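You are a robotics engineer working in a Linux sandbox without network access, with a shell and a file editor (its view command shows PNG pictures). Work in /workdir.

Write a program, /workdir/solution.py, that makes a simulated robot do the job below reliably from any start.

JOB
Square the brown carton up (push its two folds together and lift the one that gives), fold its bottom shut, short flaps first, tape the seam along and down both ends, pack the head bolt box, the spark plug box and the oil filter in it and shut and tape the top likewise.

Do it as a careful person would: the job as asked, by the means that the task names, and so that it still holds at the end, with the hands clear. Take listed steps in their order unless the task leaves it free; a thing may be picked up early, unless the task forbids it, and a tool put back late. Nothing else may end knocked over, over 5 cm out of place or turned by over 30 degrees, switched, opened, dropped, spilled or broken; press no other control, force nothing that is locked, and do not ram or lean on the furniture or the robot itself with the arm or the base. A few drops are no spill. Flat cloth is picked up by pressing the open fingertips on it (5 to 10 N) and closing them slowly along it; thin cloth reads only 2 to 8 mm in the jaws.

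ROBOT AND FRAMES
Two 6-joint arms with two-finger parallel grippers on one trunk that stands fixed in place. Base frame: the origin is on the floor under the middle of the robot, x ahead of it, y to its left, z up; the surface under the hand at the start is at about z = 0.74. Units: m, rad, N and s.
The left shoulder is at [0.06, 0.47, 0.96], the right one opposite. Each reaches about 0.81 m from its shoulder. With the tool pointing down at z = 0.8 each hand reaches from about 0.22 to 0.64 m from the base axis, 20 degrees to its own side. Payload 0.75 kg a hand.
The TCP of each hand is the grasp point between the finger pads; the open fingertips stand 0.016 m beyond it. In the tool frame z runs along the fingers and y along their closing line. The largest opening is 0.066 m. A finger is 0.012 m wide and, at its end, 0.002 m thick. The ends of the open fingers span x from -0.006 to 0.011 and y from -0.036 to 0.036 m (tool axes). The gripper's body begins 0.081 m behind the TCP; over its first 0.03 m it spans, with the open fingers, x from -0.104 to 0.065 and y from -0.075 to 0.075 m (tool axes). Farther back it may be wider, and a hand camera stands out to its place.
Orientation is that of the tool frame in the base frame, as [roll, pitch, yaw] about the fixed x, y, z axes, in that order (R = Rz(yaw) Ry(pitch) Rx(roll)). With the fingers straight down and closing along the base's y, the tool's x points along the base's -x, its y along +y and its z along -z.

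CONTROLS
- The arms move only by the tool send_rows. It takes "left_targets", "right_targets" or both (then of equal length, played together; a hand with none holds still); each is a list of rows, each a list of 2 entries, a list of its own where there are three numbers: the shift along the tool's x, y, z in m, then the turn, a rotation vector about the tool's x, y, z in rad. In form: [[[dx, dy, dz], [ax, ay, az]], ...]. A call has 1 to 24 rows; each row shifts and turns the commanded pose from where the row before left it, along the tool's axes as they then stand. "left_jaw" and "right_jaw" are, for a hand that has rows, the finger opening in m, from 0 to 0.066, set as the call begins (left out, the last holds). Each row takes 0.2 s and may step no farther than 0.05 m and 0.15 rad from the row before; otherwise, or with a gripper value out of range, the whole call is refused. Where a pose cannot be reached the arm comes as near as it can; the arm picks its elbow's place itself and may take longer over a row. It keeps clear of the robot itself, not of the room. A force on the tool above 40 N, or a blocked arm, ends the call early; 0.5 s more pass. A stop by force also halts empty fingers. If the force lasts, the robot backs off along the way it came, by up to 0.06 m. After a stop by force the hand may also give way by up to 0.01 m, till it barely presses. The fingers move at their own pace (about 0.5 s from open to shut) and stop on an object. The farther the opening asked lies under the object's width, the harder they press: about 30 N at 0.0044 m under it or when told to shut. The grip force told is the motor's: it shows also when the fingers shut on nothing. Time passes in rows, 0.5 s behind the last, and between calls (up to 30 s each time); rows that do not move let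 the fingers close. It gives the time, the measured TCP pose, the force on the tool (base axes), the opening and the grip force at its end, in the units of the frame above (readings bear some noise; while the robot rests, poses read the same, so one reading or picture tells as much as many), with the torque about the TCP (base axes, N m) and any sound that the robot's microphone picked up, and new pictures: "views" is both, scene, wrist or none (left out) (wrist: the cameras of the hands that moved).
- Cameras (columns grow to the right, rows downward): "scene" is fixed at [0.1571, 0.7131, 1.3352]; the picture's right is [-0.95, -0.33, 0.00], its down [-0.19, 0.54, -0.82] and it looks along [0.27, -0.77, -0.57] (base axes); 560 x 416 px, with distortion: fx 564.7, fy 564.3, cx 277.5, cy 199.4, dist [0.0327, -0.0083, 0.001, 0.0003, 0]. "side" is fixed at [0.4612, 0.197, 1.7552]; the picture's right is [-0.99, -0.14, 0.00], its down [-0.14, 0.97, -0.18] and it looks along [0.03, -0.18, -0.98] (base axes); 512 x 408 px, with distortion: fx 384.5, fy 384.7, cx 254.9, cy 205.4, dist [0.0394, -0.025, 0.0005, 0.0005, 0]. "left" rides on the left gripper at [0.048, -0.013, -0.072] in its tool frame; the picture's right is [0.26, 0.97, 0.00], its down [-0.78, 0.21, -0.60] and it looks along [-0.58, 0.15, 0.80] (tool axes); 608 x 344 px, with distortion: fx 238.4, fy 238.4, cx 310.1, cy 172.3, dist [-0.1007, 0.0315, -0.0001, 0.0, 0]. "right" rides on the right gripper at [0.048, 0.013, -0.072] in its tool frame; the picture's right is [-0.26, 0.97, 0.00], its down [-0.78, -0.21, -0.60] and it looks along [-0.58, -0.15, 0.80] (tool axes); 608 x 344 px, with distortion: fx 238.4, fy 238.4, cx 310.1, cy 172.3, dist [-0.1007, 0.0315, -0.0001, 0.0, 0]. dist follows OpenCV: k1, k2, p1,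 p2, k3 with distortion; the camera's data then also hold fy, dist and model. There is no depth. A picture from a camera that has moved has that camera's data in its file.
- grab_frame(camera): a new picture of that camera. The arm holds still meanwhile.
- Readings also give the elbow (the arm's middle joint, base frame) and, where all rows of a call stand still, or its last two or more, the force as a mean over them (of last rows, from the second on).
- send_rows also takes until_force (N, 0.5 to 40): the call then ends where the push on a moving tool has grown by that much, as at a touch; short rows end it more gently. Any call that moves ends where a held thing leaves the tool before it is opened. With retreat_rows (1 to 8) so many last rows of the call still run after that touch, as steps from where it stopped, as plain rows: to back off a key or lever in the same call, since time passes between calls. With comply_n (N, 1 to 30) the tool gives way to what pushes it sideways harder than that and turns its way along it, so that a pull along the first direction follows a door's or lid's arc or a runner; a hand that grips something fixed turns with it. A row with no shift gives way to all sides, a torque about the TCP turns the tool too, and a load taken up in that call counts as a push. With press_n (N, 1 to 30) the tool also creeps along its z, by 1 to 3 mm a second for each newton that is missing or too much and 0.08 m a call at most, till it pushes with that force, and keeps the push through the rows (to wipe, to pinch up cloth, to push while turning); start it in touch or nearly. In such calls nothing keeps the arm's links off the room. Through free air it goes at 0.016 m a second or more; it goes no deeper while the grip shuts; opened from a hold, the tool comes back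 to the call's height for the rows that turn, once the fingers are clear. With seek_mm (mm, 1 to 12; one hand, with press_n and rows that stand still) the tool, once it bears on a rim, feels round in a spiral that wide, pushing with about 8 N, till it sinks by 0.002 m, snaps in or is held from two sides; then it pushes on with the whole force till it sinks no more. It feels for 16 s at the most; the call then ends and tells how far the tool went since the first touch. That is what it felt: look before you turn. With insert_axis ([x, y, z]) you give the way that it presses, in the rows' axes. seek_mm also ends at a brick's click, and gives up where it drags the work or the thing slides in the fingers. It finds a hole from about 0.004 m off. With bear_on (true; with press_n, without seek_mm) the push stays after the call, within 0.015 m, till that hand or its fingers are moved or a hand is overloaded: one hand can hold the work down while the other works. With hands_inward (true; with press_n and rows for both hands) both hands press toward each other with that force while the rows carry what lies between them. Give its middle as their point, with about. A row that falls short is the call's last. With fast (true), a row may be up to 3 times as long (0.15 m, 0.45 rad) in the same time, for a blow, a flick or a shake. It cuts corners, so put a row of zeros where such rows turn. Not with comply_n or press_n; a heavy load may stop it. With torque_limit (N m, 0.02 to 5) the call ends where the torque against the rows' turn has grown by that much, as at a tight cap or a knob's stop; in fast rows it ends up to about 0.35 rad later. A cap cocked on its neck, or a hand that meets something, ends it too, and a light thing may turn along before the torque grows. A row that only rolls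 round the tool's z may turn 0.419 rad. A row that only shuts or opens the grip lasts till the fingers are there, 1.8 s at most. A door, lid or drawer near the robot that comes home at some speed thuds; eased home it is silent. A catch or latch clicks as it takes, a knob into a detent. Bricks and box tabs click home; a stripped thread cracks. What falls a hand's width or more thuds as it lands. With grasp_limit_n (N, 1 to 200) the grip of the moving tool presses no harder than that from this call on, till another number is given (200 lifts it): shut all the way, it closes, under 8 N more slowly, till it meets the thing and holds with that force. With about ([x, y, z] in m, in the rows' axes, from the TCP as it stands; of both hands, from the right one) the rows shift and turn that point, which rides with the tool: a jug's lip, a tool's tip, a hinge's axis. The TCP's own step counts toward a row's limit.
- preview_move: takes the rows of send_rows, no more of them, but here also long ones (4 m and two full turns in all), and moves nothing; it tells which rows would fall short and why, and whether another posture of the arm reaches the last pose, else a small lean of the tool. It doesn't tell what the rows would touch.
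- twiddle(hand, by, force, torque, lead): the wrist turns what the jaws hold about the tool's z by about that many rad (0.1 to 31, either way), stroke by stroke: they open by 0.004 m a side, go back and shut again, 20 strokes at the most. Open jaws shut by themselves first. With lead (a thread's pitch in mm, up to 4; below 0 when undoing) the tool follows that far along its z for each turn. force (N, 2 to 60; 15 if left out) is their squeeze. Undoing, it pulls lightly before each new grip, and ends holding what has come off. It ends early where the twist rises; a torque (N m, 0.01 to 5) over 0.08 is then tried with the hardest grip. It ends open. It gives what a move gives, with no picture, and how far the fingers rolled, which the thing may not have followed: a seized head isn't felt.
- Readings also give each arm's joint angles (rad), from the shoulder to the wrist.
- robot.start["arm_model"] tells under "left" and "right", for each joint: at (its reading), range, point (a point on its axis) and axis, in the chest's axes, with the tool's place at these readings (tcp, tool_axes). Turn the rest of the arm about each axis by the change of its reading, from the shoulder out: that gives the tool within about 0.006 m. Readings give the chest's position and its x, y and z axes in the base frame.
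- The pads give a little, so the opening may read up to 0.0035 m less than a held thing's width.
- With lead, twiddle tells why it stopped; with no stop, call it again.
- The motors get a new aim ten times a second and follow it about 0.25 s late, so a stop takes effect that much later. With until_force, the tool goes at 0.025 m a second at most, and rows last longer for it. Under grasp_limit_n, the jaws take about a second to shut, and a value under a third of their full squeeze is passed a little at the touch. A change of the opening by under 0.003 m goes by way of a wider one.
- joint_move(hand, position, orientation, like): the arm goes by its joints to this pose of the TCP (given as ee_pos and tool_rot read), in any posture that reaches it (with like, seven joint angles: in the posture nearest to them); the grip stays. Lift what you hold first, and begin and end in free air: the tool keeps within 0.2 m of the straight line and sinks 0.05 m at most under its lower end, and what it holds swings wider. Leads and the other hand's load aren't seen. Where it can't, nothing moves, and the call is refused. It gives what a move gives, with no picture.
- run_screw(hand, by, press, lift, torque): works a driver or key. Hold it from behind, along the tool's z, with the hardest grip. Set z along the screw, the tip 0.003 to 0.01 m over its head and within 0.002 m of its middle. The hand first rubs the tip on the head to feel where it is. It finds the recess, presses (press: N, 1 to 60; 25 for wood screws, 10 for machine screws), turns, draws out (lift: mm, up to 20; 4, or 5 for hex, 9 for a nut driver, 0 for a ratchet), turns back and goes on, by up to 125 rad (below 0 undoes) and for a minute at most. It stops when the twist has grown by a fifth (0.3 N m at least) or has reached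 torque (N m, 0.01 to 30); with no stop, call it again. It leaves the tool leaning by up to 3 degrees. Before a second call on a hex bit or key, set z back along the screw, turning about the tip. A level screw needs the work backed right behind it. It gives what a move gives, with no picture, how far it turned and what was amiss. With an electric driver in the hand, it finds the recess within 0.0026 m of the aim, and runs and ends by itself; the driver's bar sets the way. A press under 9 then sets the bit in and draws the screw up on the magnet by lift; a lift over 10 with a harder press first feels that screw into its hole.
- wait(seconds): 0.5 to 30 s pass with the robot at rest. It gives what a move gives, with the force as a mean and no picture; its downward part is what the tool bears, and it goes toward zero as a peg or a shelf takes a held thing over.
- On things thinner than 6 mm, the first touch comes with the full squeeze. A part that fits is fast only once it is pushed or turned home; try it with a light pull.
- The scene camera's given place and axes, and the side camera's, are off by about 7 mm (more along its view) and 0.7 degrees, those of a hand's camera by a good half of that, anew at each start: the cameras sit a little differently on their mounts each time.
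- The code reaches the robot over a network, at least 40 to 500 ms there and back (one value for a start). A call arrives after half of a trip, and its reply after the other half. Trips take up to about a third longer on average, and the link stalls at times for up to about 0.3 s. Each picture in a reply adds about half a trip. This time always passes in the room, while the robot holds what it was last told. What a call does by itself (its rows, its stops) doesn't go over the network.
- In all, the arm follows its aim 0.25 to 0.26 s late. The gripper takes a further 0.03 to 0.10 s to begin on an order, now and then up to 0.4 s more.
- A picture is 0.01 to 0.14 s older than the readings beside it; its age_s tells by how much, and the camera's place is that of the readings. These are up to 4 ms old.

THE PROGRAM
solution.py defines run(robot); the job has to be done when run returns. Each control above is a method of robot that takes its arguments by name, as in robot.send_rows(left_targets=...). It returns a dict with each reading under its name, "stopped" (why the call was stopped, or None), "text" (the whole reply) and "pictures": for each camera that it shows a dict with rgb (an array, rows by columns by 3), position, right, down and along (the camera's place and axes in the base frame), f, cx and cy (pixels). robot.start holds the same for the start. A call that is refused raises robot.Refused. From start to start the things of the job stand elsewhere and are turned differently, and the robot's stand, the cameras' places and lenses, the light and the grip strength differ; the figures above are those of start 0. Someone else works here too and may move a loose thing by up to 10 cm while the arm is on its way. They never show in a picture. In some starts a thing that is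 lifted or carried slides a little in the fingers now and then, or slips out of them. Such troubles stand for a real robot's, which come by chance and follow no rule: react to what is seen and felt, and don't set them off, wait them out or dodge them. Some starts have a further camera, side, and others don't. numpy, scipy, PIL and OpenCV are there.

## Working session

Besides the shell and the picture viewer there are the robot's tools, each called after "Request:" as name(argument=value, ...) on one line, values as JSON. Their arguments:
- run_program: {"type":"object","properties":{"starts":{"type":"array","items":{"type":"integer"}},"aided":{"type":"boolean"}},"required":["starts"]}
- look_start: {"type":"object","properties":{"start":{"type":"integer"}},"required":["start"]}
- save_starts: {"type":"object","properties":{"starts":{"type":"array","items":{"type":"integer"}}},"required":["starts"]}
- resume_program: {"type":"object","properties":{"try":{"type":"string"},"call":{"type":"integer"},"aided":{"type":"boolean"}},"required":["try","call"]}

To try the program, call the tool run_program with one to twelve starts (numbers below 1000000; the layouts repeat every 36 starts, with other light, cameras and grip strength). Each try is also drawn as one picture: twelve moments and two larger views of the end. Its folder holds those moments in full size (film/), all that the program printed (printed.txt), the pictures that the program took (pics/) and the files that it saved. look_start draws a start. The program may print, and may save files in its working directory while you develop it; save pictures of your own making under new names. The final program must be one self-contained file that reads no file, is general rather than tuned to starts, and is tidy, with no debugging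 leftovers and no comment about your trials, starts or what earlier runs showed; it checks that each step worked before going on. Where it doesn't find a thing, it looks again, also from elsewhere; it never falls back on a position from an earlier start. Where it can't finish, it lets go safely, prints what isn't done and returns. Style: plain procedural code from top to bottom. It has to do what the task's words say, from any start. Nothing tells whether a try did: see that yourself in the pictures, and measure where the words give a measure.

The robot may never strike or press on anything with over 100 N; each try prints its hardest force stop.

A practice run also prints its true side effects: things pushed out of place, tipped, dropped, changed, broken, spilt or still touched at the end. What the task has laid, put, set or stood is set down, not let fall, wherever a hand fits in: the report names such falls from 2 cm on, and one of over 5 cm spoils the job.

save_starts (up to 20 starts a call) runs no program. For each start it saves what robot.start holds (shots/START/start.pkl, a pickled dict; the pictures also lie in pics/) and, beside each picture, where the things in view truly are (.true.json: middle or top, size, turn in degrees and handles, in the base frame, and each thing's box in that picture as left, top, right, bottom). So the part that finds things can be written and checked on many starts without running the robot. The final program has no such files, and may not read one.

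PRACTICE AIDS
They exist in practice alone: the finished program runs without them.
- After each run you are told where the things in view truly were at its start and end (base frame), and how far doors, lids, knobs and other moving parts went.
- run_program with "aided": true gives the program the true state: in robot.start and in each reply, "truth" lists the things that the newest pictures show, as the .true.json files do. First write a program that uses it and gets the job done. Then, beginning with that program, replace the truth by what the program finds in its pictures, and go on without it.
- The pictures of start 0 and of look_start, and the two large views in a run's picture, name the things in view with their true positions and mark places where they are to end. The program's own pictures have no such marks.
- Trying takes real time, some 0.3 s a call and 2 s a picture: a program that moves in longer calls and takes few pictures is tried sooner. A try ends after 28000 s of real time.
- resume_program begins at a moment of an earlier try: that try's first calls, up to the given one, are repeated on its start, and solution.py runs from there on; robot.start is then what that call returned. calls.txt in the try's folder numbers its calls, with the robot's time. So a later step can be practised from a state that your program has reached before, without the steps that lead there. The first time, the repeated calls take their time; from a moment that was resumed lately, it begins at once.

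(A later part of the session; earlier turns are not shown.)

```bash
cd /workdir; cat src/a_geometry.py src/b_arms.py
```

```text
"""Squares up a carton, tapes its bottom, packs three parts in it and tapes its top.

Lengths are in m. A pose is a 4 x 4 matrix in the base frame. Angles are in degrees,
except for joint angles and rotation vectors, which are in rad.
"""
from itertools import product

import cv2
import numpy as np
from scipy.ndimage import map_coordinates
from scipy.optimize import least_squares
from scipy.spatial.transform import Rotation

EX, EY, EZ = np.eye(3)
TABLE = 0.74
HANDS = ('left', 'right')
SIDE = {'left': 1, 'right': -1}
OTHER = {'left': 'right', 'right': 'left'}


# ---------------------------------------------------------------- geometry

def vec(*values):
    return np.array(values, float)


def unit(v):
    return v / np.linalg.norm(v, axis=-1, keepdims=True)


def sin(angle):
    return np.sin(np.radians(angle))


def cos(angle):
    return np.cos(np.radians(angle))


def wrap(angle, period=360):
    return (angle + period / 2) % period - period / 2


def shift(x, y=None, z=None):
    """The pose that moves by a vector, or a stack of such poses."""
    p = np.asarray(x, float) if y is None else np.stack(np.broadcast_arrays(x, y, z), -1)
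    T = np.zeros(p.shape[:-1] + (4, 4)) + np.eye(4)
    T[..., :3, 3] = p
    return T


def turn(axis, angle):
    """The pose that turns about the axis 'x', 'y' or 'z', or a stack of such poses."""
    i, j = {'x': (1, 2), 'y': (2, 0), 'z': (0, 1)}[axis]
    T = np.zeros(np.shape(angle) + (4, 4)) + np.eye(4)
    T[..., i, i] = T[..., j, j] = cos(angle)
    T[..., j, i] = sin(angle)
    T[..., i, j] = -sin(angle)
    return T


def twist(position, rotation_vector):
    T = shift(position)
    T[:3, :3] = cv2.Rodrigues(np.array(rotation_vector, float))[0]
    return T


def rotation_vector(T):
    return Rotation.from_matrix(T[..., :3, :3]).as_rotvec()


def inverse(T):
    return np.linalg.inv(T)


def origin(T):
    return T[..., :3, 3]


def axis(T, i):
    return T[..., :3, i]


def apply(T, points):
    return np.asarray(points, float) @ np.swapaxes(T[..., :3, :3], -1, -2) + (origin(T) if T.ndim == 2 else origin(T)[..., None, :])


def at(position, T):
    """The orientation of T at another position."""
    return shift(position - origin(T)) @ T


def heading(direction):
    return np.degrees(np.arctan2(direction[..., 1], direction[..., 0]))


def lying(x, y, yaw, z=TABLE):
    return shift(x, y, z) @ turn('z', yaw)


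def pointing(azimuth, dip, spin=0):
    """A tool orientation. With no spin the fingers close level and the camera is underneath."""
    return turn('z', azimuth) @ turn('y', 90 + np.asarray(dip, float)) @ turn('z', spin)


def subdivide(ways, step, angle):
    """Fills in poses between those of each hand's way, equally many for all hands."""
    ways = {hand: np.array(way) for hand, way in ways.items()}
    turns = {hand: rotation_vector(inverse(way[:-1]) @ way[1:]) for hand, way in ways.items()}
    counts = np.max([np.maximum(np.linalg.norm(np.diff(origin(way), axis=0), axis=1) / step,
                                np.linalg.norm(turns[hand], axis=1) / angle) for hand, way in ways.items()], axis=0)
    counts = np.maximum(np.ceil(counts - 1e-6), 1).astype(int)
    leg = np.repeat(np.arange(len(counts)), counts)
    part = np.concatenate([np.arange(1, n + 1) / n for n in counts])[:, None]
    filled = {}
    for hand, way in ways.items():
        poses = shift(origin(way[leg]) * (1 - part) + origin(way[leg + 1]) * part)
        poses[:, :3, :3] = way[leg, :3, :3] @ Rotation.from_rotvec(turns[hand][leg] * part).as_matrix()
        filled[hand] = np.concatenate([way[:1], poses])
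    return filled


# ---------------------------------------------------------------- the arms

SHOULDER = {'left': vec(0.06, 0.47, 0.9605), 'right': vec(0.06, -0.47, 0.9605)}
UPPER_ARM, FOREARM, WRIST, ELBOW_SET = 0.30594, 0.30, 0.20, 0.1974
LOWEST = vec(-3.054, -1.815, 0.035, -3.054, -1.8326, -3.054)
HIGHEST = vec(3.054, 1.2217, 3.1067, 3.054, 2.199, 3.054)
FINGER_END = 0.016
WIDE = 0.066

# Spheres (x, y, z, radius) in the tool frame; those of a finger move out with half the opening.
FINGER_SPHERES = np.array([[0, 0.001, 0.011, 0.006], [0, 0.003, -0.005, 0.009], [0, 0.007, -0.025, 0.014], [0, 0.012, -0.05, 0.02]])
BODY_SPHERES = np.array([[0, y, -0.094, 0.02] for y in (-0.058, -0.03, 0, 0.03, 0.058)]
                        + [[0.048, 0, -0.092, 0.022], [-0.065, 0, -0.125, 0.027], [-0.093, 0, -0.125, 0.027],
                           [0, 0, -0.125, 0.034], [0, 0, -0.16, 0.036], [0, 0, -0.2, 0.045]])

ROBOT = {}
ARM = {hand: {'offset': np.zeros(6), 'load': np.zeros((0, 4)), 'busy': None} for hand in HANDS}
OBSTACLES = {'table': [(shift(0.5, 0, TABLE - 0.5), vec(2, 2, 0.5))],
             'trunk': [(shift(-0.03, 0, 0.6), vec(0.2, 0.6, 0.24))]}


def forward(hand, q):
    """The tool's pose and the elbow's place for joint angles, or for a stack of them."""
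    a = np.degrees(np.moveaxis(np.asarray(q, float), -1, 0))
    s = -SIDE[hand]
    base = turn('z', s * a[0])
    elbow = SHOULDER[hand] + UPPER_ARM * axis(base @ turn('y', a[1] + np.degrees(ELBOW_SET)), 2)
    forearm = shift(elbow) @ base @ turn('y', a[1] + a[2]) @ shift(0, 0, FOREARM)
    return forearm @ turn('z', s * a[3]) @ turn('y', a[4]) @ turn('z', s * a[5]) @ shift(0, 0, WRIST), elbow


def joints(hand, T, bend):
    """The joint angles for poses, with the wrist bent to the side `bend`, and how far they are from a limit."""
    s = -SIDE[hand]
    d = origin(T) - WRIST * axis(T, 2) - SHOULDER[hand]
    stretch = ((d * d).sum(-1) - UPPER_ARM ** 2 - FOREARM ** 2) / (2 * UPPER_ARM * FOREARM)
    elbow = np.arccos(np.clip(stretch, -1, 1))
    swing = np.arctan2(d[..., 1], d[..., 0])
    lean = (np.arctan2(np.hypot(d[..., 0], d[..., 1]), d[..., 2])
            - np.arctan2(FOREARM * np.sin(elbow), UPPER_ARM + FOREARM * np.cos(elbow)))
    M = turn('y', -np.degrees(lean + elbow)) @ turn('z', -np.degrees(swing)) @ T
    q = np.stack([s * swing, lean - ELBOW_SET, elbow + ELBOW_SET,
                  s * np.arctan2(bend * M[..., 1, 2], bend * M[..., 0, 2]),
                  bend * np.arccos(np.clip(M[..., 2, 2], -1, 1)),
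                  s * np.arctan2(bend * M[..., 2, 1], -bend * M[..., 2, 0])], -1)
    read = q - ARM[hand]['offset']
    limits = np.minimum(np.minimum(q, read) - LOWEST, HIGHEST - np.maximum(q, read)).min(-1)
    return q, np.minimum.reduce([limits, np.abs(q[..., 4]) - 0.12, elbow - 0.2 - np.maximum(stretch - 1, 0)])


def follow(hand, poses, bend):
    """The joint angles along a way, and their least distance from a limit."""
    q, margin = joints(hand, poses, bend)
    jump = np.abs(np.diff(q, axis=0)).max() if len(q) > 1 else 0
    return q, min(margin.min(), 1.0 - jump)


def bend_of(hand):
    return 1 if ARM[hand]['q'][4] >= 0 else -1


def spheres(hand, q, jaw):
    """Centres and radii of spheres round the fingers, the gripper, the forearm and the load, for a stack of joint angles."""
    T, elbow = forward(hand, q)
    finger = FINGER_SPHERES + vec(0, jaw / 2, 0, 0)
    gripper = np.vstack([finger, finger * vec(1, -1, 1, 1), BODY_SPHERES])
    wrist = origin(T) - WRIST * axis(T, 2)
    forearm = np.stack([wrist + (elbow - wrist) * part for part in (0.2, 0.4, 0.6, 0.8, 1)], -2)
    load = ARM[hand]['load']
    return (np.concatenate([apply(T, gripper[:, :3]), forearm, apply(T, load[:, :3])], -2),
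            np.r_[gripper[:, 3], [0.045] * 5, load[:, 3]])


def distance(points, boxes):
    """How far points lie outside the nearest of some boxes (pose, half sizes)."""
    least = np.full(points.shape[:-1], np.inf)
    for T, half in boxes:
        d = np.abs((points - origin(T)) @ T[:3, :3]) - half
        least = np.minimum(least, np.linalg.norm(np.maximum(d, 0), axis=-1) + np.minimum(d.max(-1), 0))
    return least


def room(hand, q, jaw, touching=(), moving=()):
    """The free space round an arm for a stack of joint angles.

    The fingers and their load may meet what is `touching`, and what is `moving` does not count.
    """
    centres, radii = spheres(hand, q, jaw)
    body = slice(2 * len(FINGER_SPHERES), 2 * len(FINGER_SPHERES) + len(BODY_SPHERES) + 5)
    free = np.full(len(q), np.inf)
    for name, boxes in OBSTACLES.items():
        if name not in moving:
            part = body if name in touching else slice(None)
            free = np.minimum(free, (distance(centres[:, part], boxes) - radii[part]).min(-1))
    if OTHER[hand] not in moving:
        free = np.minimum(free, (distance_to_arm(centres, OTHER[hand]) - radii).min(-1) - 0.01)
    return free


def distance_to_arm(points, hand):
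    centres, radii = spheres(hand, ARM[hand]['q'][None], ARM[hand]['jaw'])
    return (np.linalg.norm(points[..., None, :] - centres[0], axis=-1) - radii).min(-1)


def motor_joints(hand, reply):
    """The joint angles as the motors read them, refined by the tool's pose."""
    coarse = vec(*reply[hand + '_joint angles'])[[0, 1, 3, 4, 5, 6]]
    fine = joints(hand, read_pose(hand, reply), 1 if coarse[4] >= 0 else -1)[0]
    return fine if np.abs(fine - coarse).max() < 0.03 else coarse


def read_pose(hand, reply):
    return twist(reply[hand + '_ee_pos'], Rotation.from_euler('xyz', reply[hand + '_tool_rot']).as_rotvec())


def where(hand):
    """Where the tool truly is."""
    return forward(hand, motor_joints(hand, ROBOT['reply']) + ARM[hand]['offset'])[0]


def opening(hand):
    return ROBOT['reply'][hand + '_finger_gap']


def aim(hand, by=0):
    """Where the tool was last sent, shifted."""
    return shift(by + np.zeros(3)) @ ARM[hand]['aim']


def lag(hand):
    return origin(aim(hand)) - origin(where(hand))


def command_for(hand, q, drag):
    """The pose to command so that the joints come to rest at q, although their friction holds them back."""
    play = vec(0.0035, 0.0135 + 0.012 * abs(np.sin(q[1] + ELBOW_SET)), 0.008, 0.003, 0.004, 0.003)
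    return forward(hand, q - ARM[hand]['offset'] + play * drag)[0]


def take_bearings(hand):
    """Takes the place at which a free arm rests as the result of its last command."""
    arm = ARM[hand]
    arm['q'] = motor_joints(hand, ROBOT['reply']) + arm['offset']
    arm['command'] = command_for(hand, arm['q'], arm['drag'])


def stand_still(hands):
    """Gives up the hands' aims, as after a stop."""
    for hand in hands:
        ARM[hand].update(drag=np.zeros(6), aim=where(hand))
        take_bearings(hand)


def start_arms(robot):
    ROBOT.update(robot=robot, reply=robot.start)
    for hand in HANDS:
        ARM[hand]['jaw'] = opening(hand)
    stand_still(HANDS)


def send(paths, jaws=None, **options):
    """Drives the arms through stacks of joint angles. Gives the text of the replies."""
    rows = {hand: [] for hand in paths}
    for step in zip(*paths.values()):
        goals, pieces = {}, 1
        for hand, q in zip(paths, step):
            arm = ARM[hand]
            arm['drag'] = np.clip(arm['drag'] + (q - arm['q']) / 0.001, -1, 1)
            arm['q'] = q
            goals[hand] = command_for(hand, q, arm['drag'])
            change = inverse(arm['command']) @ goals[hand]
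            pieces = max(pieces, int(max(np.linalg.norm(origin(change)) / 0.0495, np.linalg.norm(rotation_vector(change)) / 0.149)) + 1)
        for hand, goal in goals.items():
            change = inverse(ARM[hand]['command']) @ goal
            move, spin = origin(change) / pieces, rotation_vector(change) / pieces
            rows[hand] += [[apply(twist(0 * EZ, -k * spin), move).tolist(), spin.tolist()] for k in range(pieces)]
            ARM[hand]['command'] = goal
    for hand in paths:
        ARM[hand]['aim'] = forward(hand, ARM[hand]['q'])[0]
    for hand, jaw in (jaws or {}).items():
        ARM[hand]['jaw'] = options[hand + '_jaw'] = float(min(jaw, WIDE))
    text = ''
    for first in range(0, len(rows[hand]), 24):
        reply = ROBOT['robot'].send_rows(**{hand + '_targets': rows[hand][first:first + 24] for hand in rows}, **options)
        ROBOT['reply'] = reply
        text += reply['text']
        dbg_reply(paths)
        if reply['stopped'] or 'out of reach' in reply['text']:
            stand_still(paths)
            raise RuntimeError('a move was cut short: %s' % (reply['stopped'] or 'out of reach'))
    return text


def press(ways, step=0.01, jaws=None, **options):
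    """Moves the hands through lists of poses, in touch with something or about to be."""
    ways = subdivide({hand: [aim(hand)] + list(way) for hand, way in ways.items()}, step, min(0.12, step * 6))
    paths = {}
    for hand, way in ways.items():
        q, margin = follow(hand, way, bend_of(hand))
        if margin < min(-0.1, follow(hand, way[:1], bend_of(hand))[1]):
            raise RuntimeError('the %s arm cannot follow its way' % hand)
        paths[hand] = q[1:]
    return send(paths, jaws, **options)


def glide(ways, step=0.03, jaws=None, **options):
    """Moves the hands through lists of poses in free air."""
    press(ways, step, jaws, **options)
    for hand in ways:
        take_bearings(hand)


def bear_down(hand, way):
    """Presses along a way, as far as the joints' ranges allow."""
    way = subdivide({hand: [aim(hand), *way]}, 0.008, 0.05)[hand]
    margins = joints(hand, way, bend_of(hand))[1]
    press({hand: way[1:max(np.argmax(np.r_[margins, 0] < 0.035), 2)]})


def settle(*hands):
    """Corrects what the last free move fell short by."""
    for _ in range(3):
        astray = [hand for hand in hands if np.linalg.norm(lag(hand)) > 0.0015]
        if astray:
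            glide({hand: [aim(hand)] for hand in astray})


def set_jaws(jaws, **options):
    for hand, jaw in jaws.items():
        ARM[hand]['jaw'] = jaw
        options.update({hand + '_jaw': jaw, hand + '_targets': [[[0, 0, 0], [0, 0, 0]]] * 3})
    ROBOT['reply'] = ROBOT['robot'].send_rows(**options)
    dbg_reply(jaws)
    if ROBOT['reply']['stopped']:
        stand_still(jaws)


def wait(seconds):
    ROBOT['reply'] = ROBOT['robot'].wait(seconds=seconds)


def feel(directions, farthest, step=0.003, give=0.003):
    """Advances the hands in small steps until each falls behind. Gives the poses of those that met something."""
    before = {hand: lag(hand) @ d for hand, d in directions.items()}
    met = {}
    for _ in range(round(farthest / step)):
        going = {hand: d for hand, d in directions.items() if hand not in met}
        if going:
            press({hand: [aim(hand, step * d)] for hand, d in going.items()})
        met.update({hand: where(hand) for hand, d in going.items() if lag(hand) @ d - before[hand] > give})
    return met


def joint_path(hand, corners):
    """Joint angles along straight lines between corners. The wrist passes its straight pose by itself."""
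    stops = [corners[0]]
    for b in corners[1:]:
        a = stops[-1]
        if a[4] * b[4] < 0:
            middle = a + (b - a) * a[4] / (a[4] - b[4])
            stops += [middle + vec(0, 0, 0, 0, 0.17 * np.sign(end[4]), 0) for end in (a, b)]
        stops.append(b)
    path = [stops[0][None]]
    for a, b in zip(stops, stops[1:]):
        T = forward(hand, np.linspace(a, b, 9))[0]
        length = np.linalg.norm(np.diff(origin(T), axis=0), axis=1).max() / 0.038
        angle = np.linalg.norm(rotation_vector(inverse(T[:-1]) @ T[1:]), axis=1).max() / 0.125
        count = 1 if a[4] * b[4] < 0 else int(max(8 * length, 8 * angle, np.abs(b - a).max() / 0.14)) + 1
        path.append(np.linspace(a, b, count + 1)[1:])
    return np.vstack(path)


def route(hand, goal, jaw):
    """A short way by the joints to the goal that keeps clear of everything, or None."""
    start = ARM[hand]['q']
    jaw = max(jaw, ARM[hand]['jaw'])
    ends = room(hand, np.array([start, goal]), jaw)
    chance = np.random.default_rng(0)
    for tried in range(400):
        spread = min(tried / 60, 1)
        between = [start + (goal - start) * part + spread * (chance.normal(size=6) * vec(0.25, 0.2, 0.25, 0.2, 0.3, 0.2) - vec(0, 0.25, 0, 0, 0, 0))
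                   for part in (chance.uniform(0, 0.15), chance.uniform(0.85, 1))] if tried else []
        between = [np.clip(q, LOWEST + vec(0.15, 0.15, 0.5, 0.15, 0.15, 0.15), HIGHEST - 0.15) for q in between]
        if any(abs(q[4]) < 0.2 for q in between):
            continue
        path = joint_path(hand, [start] + between + [goal])
        steps = np.abs(np.diff(path, axis=0)).max(1)
        gone = np.r_[0, np.cumsum(steps)]
        needed = np.minimum(0.04, np.minimum(ends[0] + 0.06 * gone, ends[1] + 0.06 * (gone[-1] - gone))) - 0.004
        if (room(hand, path, jaw) >= needed).all():
            return path[1:]
    return None


def eased(path):
    """The steps of a path after its start, with the last ones shortened so that the arm does not overshoot."""
    last = len(path) - 1
    places = np.r_[np.arange(1, last - 2), last - vec(2.1, 1.4, 0.8, 0.35, 0.1, 0)]
    return np.column_stack([np.interp(places[places > 0], np.arange(len(path)), angles) for angles in path.T])


def swing(hand, path, jaw):
    """Drives a free arm along a route. Rows cannot take the wrist through its straight pose, so that is a joint move."""
    arm = ARM[hand]
    for piece in np.split(path, np.flatnonzero(np.diff(path[:, 4] >= 0)) + 1):
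        if piece[0, 4] * arm['q'][4] < 0:
            q = piece[0] - arm['offset']
            T = forward(hand, q)[0]
            ROBOT['reply'] = ROBOT['robot'].joint_move(
                hand=hand, position=origin(T).tolist(), like=np.insert(q, 2, 0).tolist(),
                orientation=Rotation.from_matrix(T[:3, :3]).as_euler('xyz').tolist())
            arm.update(q=piece[0], command=T)
            if len(piece) > 5:
                swing(hand, piece[1:3], jaw)
                piece = piece[3:]
        send({hand: eased(np.vstack([arm['q'], piece]))}, {hand: jaw})
    take_bearings(hand)


def travel(hand, goal, jaw=WIDE):
    """Takes a hand through free air to joint angles. The other hand makes way if it has to and can."""
    path = route(hand, goal, jaw) if room(hand, goal[None], jaw)[0] > -0.005 else None
    if path is None and not ARM[OTHER[hand]]['busy']:
        park(OTHER[hand])
    path = route(hand, goal, jaw) if path is None else path
    if path is None:
        raise RuntimeError('no free way for the %s arm' % hand)
    swing(hand, path, jaw)


def park(hand):
    goal = joints(hand, shift(0.33, 0.42 * SIDE[hand], 1.06) @ pointing(0, 80), 1)[0]
    path = route(hand, goal, ARM[hand]['jaw'])
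    if path is None:
        raise RuntimeError('no free way for the %s arm' % hand)
    swing(hand, path, ARM[hand]['jaw'])


def rate(hand, way, jaw, touching=(), moving=()):
    """How well a hand can follow a way: 1 at best, below 0 if it cannot. Also gives the first joint angles."""
    way = subdivide({hand: list(way) + [way[-1]]}, 0.04, 0.2)[hand]
    now = bend_of(hand)
    q, margin = follow(hand, way, now)
    if margin < 0.3:
        q, margin = max((q, margin), follow(hand, way, -now), key=lambda path: path[1] + 0.02 * (path[0][0, 4] * now > 0))
    mark = min(margin / 0.3, 1)
    if mark > -1:
        mark = min(mark, room(hand, q, jaw, touching, (OTHER[hand],) * (not ARM[OTHER[hand]]['busy']) + moving).min() / 0.025)
    return mark, q[0]


def best(hand, way_of, options, jaw, touching=(), moving=()):
    """The way that rates best, with its mark. Options are a cost, which counts against the mark, and arguments for `way_of`."""
    top, chosen = -np.inf, None
    for cost, *choice in sorted(options, key=lambda option: option[0]):
        if 1 - cost <= top:
            break
        way = way_of(*choice)
        mark, q = rate(hand, way, jaw, touching, moving)
        if mark - cost - (mark < 0) > top:
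            top, chosen = mark - cost - (mark < 0), {'mark': mark, 'way': way, 'q': q, 'jaw': jaw, 'choice': choice}
    return chosen


def worst(plans):
    return min(plan['mark'] for plan in plans.values())


def approach(plans):
    """Brings the hands to the first poses of their ways, in a posture from which they can follow them."""
    dbg('approach', {hand: (plan['mark'], plan['choice']) for hand, plan in plans.items()})
    if worst(plans) < -0.3:
        raise RuntimeError('it is out of reach or hemmed in')
    for hand in 2 * sorted(plans, key=lambda hand: -room(hand, plans[hand]['q'][None], plans[hand]['jaw'])[0]):
        if np.abs(plans[hand]['q'] - ARM[hand]['q']).max() > 0.1 or ARM[hand]['jaw'] != plans[hand]['jaw']:
            travel(hand, plans[hand]['q'], plans[hand]['jaw'])


def part_of(plans, first, last=None):
    return {hand: plan['way'][first:last] for hand, plan in plans.items()}


def withdraw(*hands):
    """Draws hands back along their fingers and upward until they are clear."""
    for _ in range(7):
        tight = [hand for hand in hands if room(hand, ARM[hand]['q'][None], ARM[hand]['jaw'])[0] < 0.02]
        if tight:
            glide({hand: [aim(hand, 0.025 * unit(EZ - axis(aim(hand), 2)))] for hand in tight}, 0.015)


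def fingertip(T, finger=0, jaw=0):
    """The tool's pose that puts the end of a finger (-1 or 1, or 0 for their middle) at T."""
    return T @ shift(0, -finger * jaw / 2, -FINGER_END)
```

```bash
cd /workdir; cat src/d_things.py src/e_looking.py
```

```text
# ---------------------------------------------------------------- the things
#
# The carton's frame lies in the middle of its four walls: x runs along the seam, z toward the flaps that are uppermost.
# Its flaps are listed as those at -x, +x, -y and +y; their angles are 0 in line with the wall and 90 when shut.

LONG, SHORT, WALL, FLAP, CARD = 0.22, 0.15, 0.101, 0.0756, 0.004
END_WALL = LONG / 2 + CARD
SHORT_HINGE = vec(-0.112, 0, 0.047)
LONG_HINGE = vec(0, -0.077, 0.0505)
LID = 0.0525
UPRIGHT, SHUT = np.zeros(4), np.full(4, 90.0)

# A part's frame lies in the middle of its foot, with x along its length.
GOODS = {'head bolt box': ('green', vec(0.138, 0.04, 0.03)),
         'spark plug box': ('yellow', vec(0.09, 0.048, 0.026)),
         'oil filter': ('blue', vec(0.054, 0.054, 0.054))}
BOARD = vec(0.16, 0.27, 0.008)

# The gun's frame, as it lies: x from the handle to the head, z up from its side plate.
GUN_HEIGHT = 0.029
GRIP = vec(-0.10, -0.017, 0)
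ROLL = vec(0.036, 0.01, 0)
ROLLER = vec(0.1415, -0.05, 0)
ROLLER_RADIUS = 0.0125

# The leaflet's frame lies in the middle of its lower edge, with x pointing away from the reader.
LEAFLET = turn('y', -63) @ shift(0.1485, 0, 0)

# What is known so far about the things.
JOB = {'packed': []}


def carton_boxes(T, square=90, upper=UPRIGHT, lower=UPRIGHT):
    """The walls and flaps as boxes. `square` is the angle between the walls at the corner at -x, -y."""
    slant = vec(cos(square), sin(square), 0) * SHORT / 2
    walls = (shift(-LONG / 2, 0, 0) @ turn('z', square + 180), shift(LONG / 2, 0, 0) @ turn('z', square),
             shift(-slant), shift(slant) @ turn('z', 180))
    boxes = []
    for k, wall in enumerate(walls):
        length, hinge = (SHORT, SHORT_HINGE[2]) if k < 2 else (LONG, LONG_HINGE[2])
        middle = T @ wall @ shift(0, -CARD / 2, 0)
        boxes.append((middle, vec(length / 2, CARD / 2, hinge)))
        for way, angle in ((1, upper[k]), (-1, lower[k])):
            flap = middle @ shift(0, 0, way * hinge) @ turn('x', -way * angle) @ shift(0, 0, way * FLAP / 2)
            boxes.append((flap, vec(length / 2 - 0.0035, CARD / 2, FLAP / 2)))
    return boxes


def carton_shape(*state):
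    return [('brown', block(T, half)[[0, 1, 5, 4, 3, 2, 6, 7]]) for T, half in carton_boxes(*state)]


def on_its_side(x, y, yaw, square):
    """The carton's frame when it lies on the long wall whose middle is at x, y, with its bottom flaps at -y."""
    return lying(x, y, yaw) @ shift(SHORT / 2 * cos(square), 0, CARD + SHORT / 2 * sin(square)) @ turn('x', 90)


def tube_shape(figures):
    return carton_shape(on_its_side(*figures), figures[3])


def standing(x, y, yaw, lower):
    """The carton's frame when it stands on its lower flaps, whether they are open or shut."""
    return lying(x, y, yaw, TABLE + LID + (FLAP - CARD / 2) * cos(lower[2]))


def place_of(T):
    return vec(T[0, 3], T[1, 3], heading(axis(T, 0)))


def good_shape(name, T):
    """The can, or the printed top of a box."""
    paint, (length, width, height) = GOODS[name]
    if paint == 'blue':
        return [(paint, drum(T, (0.0255, 0.0255), (0, height - 0.005))), (paint, drum(T, (0.0255, 0.016), (height - 0.005, height - 0.001)))]
    return [(paint, block(T @ shift(0, 0.16 * width, height), vec(length / 2, 0.34 * width, 0))),
            ('white', block(T @ shift(0, -0.34 * width, height), vec(length / 2, 0.16 * width, 0)))]


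def gun_shape(T):
    return [('red', drum(T @ shift(ROLL), (0.0367, 0.0367), (0.026, 0.026))),
            ('red', block(T @ shift(-0.0875, -0.017, 0.001), vec(0.0635, 0.009, 0.014)))]


def leaflet_shape(T):
    """Its two rows of drawings."""
    return [('print', drum(T @ LEAFLET @ shift(up, across, 0), (0.038, 0.038), (0, 0)))
            for up in (-0.09, 0.042) for across in (-0.15, -0.05, 0.05, 0.15)]


def note_leaflet(T, width):
    OBSTACLES['leaflet'] = [(T @ LEAFLET @ shift(0, 0, -0.04), vec(0.155, width / 2, 0.045))]


def note_carton(T, square, upper, lower):
    JOB.update(carton=T, square=square, upper=np.array(upper, float), lower=np.array(lower, float))
    OBSTACLES['carton'] = carton_boxes(T, square, upper, lower)


def note_tube(figures):
    JOB['tube'] = np.array(figures, float)
    note_carton(on_its_side(*figures), figures[3], UPRIGHT, UPRIGHT)


def note_thing(name, T):
    JOB[name] = T
    if name == 'tape gun':
        OBSTACLES[name] = [(T @ shift(-0.09, -0.017, -0.007), vec(0.064, 0.012, 0.022)), (T @ shift(0.065, 0, 0), vec(0.089, 0.0625, 0.029))]
    else:
        OBSTACLES[name] = [(T @ shift(0, 0, GOODS[name][1][2] / 2), GOODS[name][1] / 2)]


def rim_points(boxes):
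    """Points along the edges of the thin boxes of a carton."""
    ring = np.array([(x, 0, z) for x in np.linspace(-1, 1, 7) for z in (-1, 0, 1) if abs(x) == 1 or z])
    return np.vstack([apply(T, ring * half) for T, half in boxes])


def clearance(points, moving):
    """How far points are from the things on the table, apart from those that are `moving`."""
    boxes = [box for name in OBSTACLES if name not in moving + ('table',) for box in OBSTACLES[name]]
    return distance(points, boxes).min()


# ---------------------------------------------------------------- finding the things

AREA = {'left': vec(0.47, 0.17, 0), 'right': vec(0.47, -0.47, 0)}


def viewpoints(hand, target, span):
    """Joint angles at which a hand's camera sees a target from above, clear of its fingers."""
    R = pointing(*np.array(list(product(range(-150, 181, 30), (85, 68, 52, 38), range(0, 360, 45)))).T)
    sight, lens = np.moveaxis(apply(R, [(-0.40, 0.11 * SIDE[hand], 0.91), (0.048, -0.013 * SIDE[hand], -0.072)]), 1, 0)
    T = (shift(target - span * sight - lens) @ R)[sight[:, 2] < -0.6]
    q, margin = [np.concatenate(both) for both in zip(joints(hand, T, 1), joints(hand, T, -1))]
    q = q[margin > 0.15]
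    q = q[room(hand, q, WIDE, moving=(OTHER[hand],) * (not ARM[OTHER[hand]]['busy'])) > 0.04]
    return q if len(q) > 12 or span > 0.7 else viewpoints(hand, target, span + 0.05)


def look(hand, target, span, earlier=(), steep=0.5, toward=0 * EZ):
    """Takes a picture of a target from a handy place, unlike those of the earlier views and with nothing in between."""
    q = viewpoints(hand, target, span)
    lens = apply(forward(hand, q)[0], [(0.048, 0, -0.072)])[:, 0]
    sight = unit(target - lens)
    line = lens[:, None] + (target - lens)[:, None] * np.linspace(0, 0.85, 8)[:, None]
    cost = np.abs(q - ARM[hand]['q']).max(1) + 1.5 * (q[:, 4] * bend_of(hand) < 0) + 8 * steep * (1 + sight[:, 2])
    cost += 40 * np.maximum(0.08 - distance_to_arm(line, OTHER[hand]).min(1), 0)
    cost += 3 * (room(hand, q, WIDE) < 0.04) - 20 * np.minimum(sight @ toward, 0.5)
    if 'carton' in JOB and distance(target, [(JOB['carton'], vec(LONG, SHORT, 0.25) / 2)]) > 0.01:
        cost += 100 * np.maximum(0.04 - distance(line, OBSTACLES['carton']).min(1), 0)
    for view in earlier:
        cost += 15 * np.maximum(sight @ unit(target - origin(eye(view))) - 0.75, 0)
    for k in np.argsort(cost)[:4]:
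        try:
            travel(hand, q[k])
            break
        except RuntimeError as trouble:
            print('Taking another viewpoint:', trouble)
    return take(hand)


def tour(hand, target):
    """Six pictures of a target, in postures as unlike as can be."""
    q = viewpoints(hand, target, 0.35)
    q = q[room(hand, q, WIDE) > 0.045]
    traits = np.column_stack([2 * q[:, :3], 0.6 * forward(hand, q)[0][:, :3, :3].reshape(-1, 9), 0.5 * np.sign(q[:, 4])])
    chosen = [np.abs(q - ARM[hand]['q']).sum(1).argmin()]
    while len(chosen) < 6:
        chosen.append(np.linalg.norm(traits[:, None] - traits[chosen], axis=-1).min(1).argmax())
    views = []
    while chosen:
        k = chosen.pop(np.abs(q[chosen] - ARM[hand]['q']).max(1).argmin())
        try:
            travel(hand, q[k])
        except RuntimeError as trouble:
            print('Leaving out a viewpoint:', trouble)
        views.append(take(hand))
    return views


def calibrate(views, place):
    """Fits the flat carton's place, the arms' joint offsets and the cameras' mounts to the views.

    Takes them into use, and says so, if the pictures agree with them.
    """
    names = HANDS + ('scene',)
    arm = [0.02, 0.02, 0.02, 0.04, 0.04, 0.06] + [0.004] * 3 + [0.007] * 3
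    spread = [0.03, 0.03, 5] + arm + arm + [0.001] * 6 + [0.007, 0.007] + [0.012] * 4

    def errors(figures):
        return dict(zip(names, figures[3:].reshape(3, 2, 6)))

    figures, _, share = fit(lambda figures: tube_shape([*figures[:3], 2]), views, np.r_[place, np.zeros(36)], spread, (30, 20, 12, 6, 3, 3),
                            lambda figures: [eye(view, *errors(figures)[view['name']]) for view in views])
    dbg('calibrated', figures[:3], share, figures[3:] * 1000)
    if share < 0.85:
        return False
    for name, (offset, correction) in errors(figures).items():
        CAMERA[name]['correction'] = correction
        if name in HANDS:
            ARM[name]['offset'] = offset
            take_bearings(name)
            ARM[name]['aim'] = where(name)
    note_tube([*figures[:3], 2])
    return True


def near_edge(view):
    """How far ahead the table begins: at the straight step from dark to bright, not far from the nearest thing on it."""
    nearest = min(block(T, half)[:, 0].min() for name in ('carton', 'board', 'tape gun') for T, half in OBSTACLES[name])
    xs = nearest + np.arange(-0.1, 0.04, 0.003)
    brightness = seen_as(view, 'white', origin(shift(xs[:, None], np.arange(-0.25, 0.3, 0.01), TABLE)))[0]
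    steps = np.percentile(brightness[4:] - brightness[:-4], 70, axis=1)
    dbg('EDGE', nearest, xs[2 + steps.argmax()], steps.max())
    return xs[2 + steps.argmax()] + 0.005 if steps.max() > 0.12 else nearest


def survey():
    """Finds the flat carton, calibrates on it, and finds the parts and the tape gun."""
    OBSTACLES['unknown things'] = [(shift(0.45, 0, TABLE), vec(0.3, 0.8, 0.07))]
    note_leaflet(lying(0.58, 0, 0), 3)
    middle = vec(0.43, -0.15, TABLE)
    views = []
    for _ in range(4):
        for hand in HANDS:
            park(hand)
        scene = take('scene')
        for hand in HANDS:
            views.append(look(hand, middle, 0.45, views))
            park(hand)
        place = search(tube_shape((0, 0, 0, 2)), [scene] + views[-2:], vec(0.43, -0.12, -90), (0.2, 0.24), np.arange(-63, 64, 9), 0.02)
        taken = [scene]
        for hand in HANDS:
            taken += tour(hand, origin(on_its_side(*place, 2)))
            park(hand)
        if calibrate(taken, place):
            break
    else:
        raise RuntimeError('the flat carton was not found')
    beyond = vec(0.72, -0.15, 0)
    taken.append(look('right', beyond + 0.82 * EZ, 0.42, steep=0))
    leaflet = search(leaflet_shape(lying(0, 0, 0)), taken, beyond, (0.18, 0.24), np.arange(-21, 22, 7), 0.02)
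    dbg_leaflet(leaflet, taken)
    note_leaflet(lying(*leaflet) @ shift(-0.01, 0, 0), 0.44)
    park('right')
    overview = [scene, look('left', AREA['left'] + TABLE * EZ, 0.42, steep=1)]
    for name in GOODS:
        overview = find_thing(name, 'left', overview)
    bolts, can = origin(JOB['head bolt box']), origin(JOB['oil filter'])
    board = lying(*((bolts + can) / 2)[:2], heading(can - bolts) + 90)
    OBSTACLES['board'] = [(board, BOARD * vec(0.5, 0.53, 1))]
    find_thing('tape gun', 'right', [scene, look('right', AREA['right'] + TABLE * EZ, 0.4, steep=1)])
    del OBSTACLES['unknown things']
    JOB['near edge'] = near_edge(scene)


def resting(name, x, y, yaw):
    """The frame of a part or of the gun when it lies at a place."""
    if name == 'tape gun':
        return lying(x, y, yaw, TABLE + GUN_HEIGHT)
    under = OBSTACLES.get('board', OBSTACLES['table']) + [(JOB['carton'], vec(LONG, SHORT, 0.3) / 2)]
    return lying(x, y, yaw, TABLE + BOARD[2] * (distance(vec(x, y, TABLE), under) < 0.005))


def thing_shape(name, T):
    return gun_shape(T) if name == 'tape gun' else good_shape(name, T)


def spot_thing(name, views, guess, reach):
    """Where a part or the gun best matches the views, and whether the newest of them show it surely."""
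    yaws = np.zeros(1) if name == 'oil filter' else np.arange(-180, 180, 15)
    place = search(thing_shape(name, at(resting(name, *guess)[2, 3] * EZ, np.eye(4))), views, guess, reach, yaws, 0.012)
    height = resting(name, *place)[2, 3]
    place, doubt, share = fit(lambda place: thing_shape(name, lying(*place, height)), [view for view in views if view['name'] in HANDS][-2:],
                              place, (0.01, 0.01, 8), (8, 5, 3))
    dbg_thing(name, place, doubt, share)
    return place, share > 0.6 and doubt[:2].max() < 0.0012 and (name == 'oil filter' or doubt[2] < 1.5)


def find_thing(name, hand, views=()):
    """Finds a part or the gun in the views at hand, or else by looking closer and all round. Gives the views."""
    views = list(views)
    known = name in JOB
    guess = place = place_of(JOB[name]) if known else AREA[hand]
    for corner in ((0, 0), (0, 0), (0, 0), (-1, -1), (0, 0), (1, 1), (0, 0), (-1, 1), (0, 0), (1, -1), (0, 0)):
        if views:
            place, sure = spot_thing(name, views[-3:], guess, 0.12 if known and len(views) < 3 else 0.28)
            if sure:
                note_thing(name, resting(name, *place))
                return views
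        if any(corner):
            views.append(look(hand, vec(*(guess[:2] + 0.1 * vec(*corner)), TABLE), 0.42))
        else:
            views.append(look(hand, vec(*place[:2], TABLE + 0.03), 0.27, [view for view in views[-2:] if view['name'] == hand]))
    raise RuntimeError('the %s was not found' % name)


def check_thing(name, hand):
    """Takes a last look from where the hand is, and objects if a part or the gun has been moved."""
    known, height = place_of(JOB[name]), JOB[name][2, 3]
    for camera in (hand, 'scene'):
        place, _, share = fit(lambda place: thing_shape(name, lying(*place, height)), [take(camera)], known, (0.004, 0.004, 3), (12, 6, 3))
        dbg('LAST LOOK', name, camera, (place - known) * vec(1000, 1000, 1), share); dbg_save('last')
        if share > (0.33 if camera == hand else 0.6) and np.linalg.norm(place[:2] - known[:2]) < 0.009:
            return
    raise RuntimeError('the %s has been moved' % name)


def find_carton(shape_of, guesses, spread):
    """The figures, beginning with x, y and yaw, of the carton's shape, starting from the likeliest of some guesses."""
    views = []
    target = origin(JOB['carton']) + 0.02 * EZ
    for _ in range(4):
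        for hand in HANDS:
            if not ARM[hand]['busy']:
                views.append(look(hand, target, 0.33, views[-3:], steep=0.15))
        latest = views[-2:] + [take('scene')]
        results = [fit(shape_of, latest, guesses[0], spread, (16, 8, 4, 3))]
        for guess in guesses:
            if max(share for _, _, share in results) < 0.85:
                place = search(shape_of(np.r_[0, 0, 0, guess[3:]]), latest, np.array(guess[:3]), 0.14, np.arange(-50, 51, 10), 0.02)
                results.append(fit(shape_of, latest, np.r_[place, guess[3:]], spread, (16, 8, 4, 3)))
        figures, doubt, share = max(results, key=lambda result: result[2])
        dbg_carton(figures, doubt, share, len(results))
        if share > 0.7 and doubt[:2].max() < 0.002:
            return figures
        target[:2] = figures[:2]
    raise RuntimeError('the carton was not found as it should be')


def find_tube():
    x, y, yaw, square = JOB['tube']
    guesses = [(x, y, yaw, angle) for angle in (square, 2, 30, 55, 80)]
    note_tube(find_carton(tube_shape, guesses, (0.02, 0.02, 6, 15)))


def find_standing():
    lower = JOB['lower']

    def state(figures):
        return standing(*figures[:3], lower), figures[3], figures[4:], lower

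    guess = np.r_[place_of(JOB['carton']), JOB['square'], JOB['upper']]
    note_carton(*state(find_carton(lambda figures: carton_shape(*state(figures)), [guess], [0.02, 0.02, 6, 5] + [12] * 4)))


def check_carton(*cameras):
    """Takes a last look from where the hands are, and objects if the carton has been moved."""
    views = [take(name) for name in cameras + ('scene',)]
    known = place_of(JOB['carton'])
    about_origin = inverse(lying(*known, 0)) @ JOB['carton']

    def shape_of(place):
        return carton_shape(lying(*place, 0) @ about_origin, JOB['square'], JOB['upper'], JOB['lower'])

    place, _, share = fit(shape_of, views, known, (0.01, 0.01, 4), (14, 6, 4))
    if share < 0.5:
        place = search(shape_of((0, 0, 0)), views, known, 0.12, np.arange(-30, 31, 10), 0.02)
        place, _, share = fit(shape_of, views, place, (0.02, 0.02, 6), (16, 8, 4))
    dbg_check(place - known, share)
    if share > 0.5 and (np.linalg.norm(place[:2] - known[:2]) > 0.007 or abs(place[2] - known[2]) > 4):
        note_carton(lying(*place, 0) @ about_origin, JOB['square'], JOB['upper'], JOB['lower'])
        raise RuntimeError('the carton has been moved')
```

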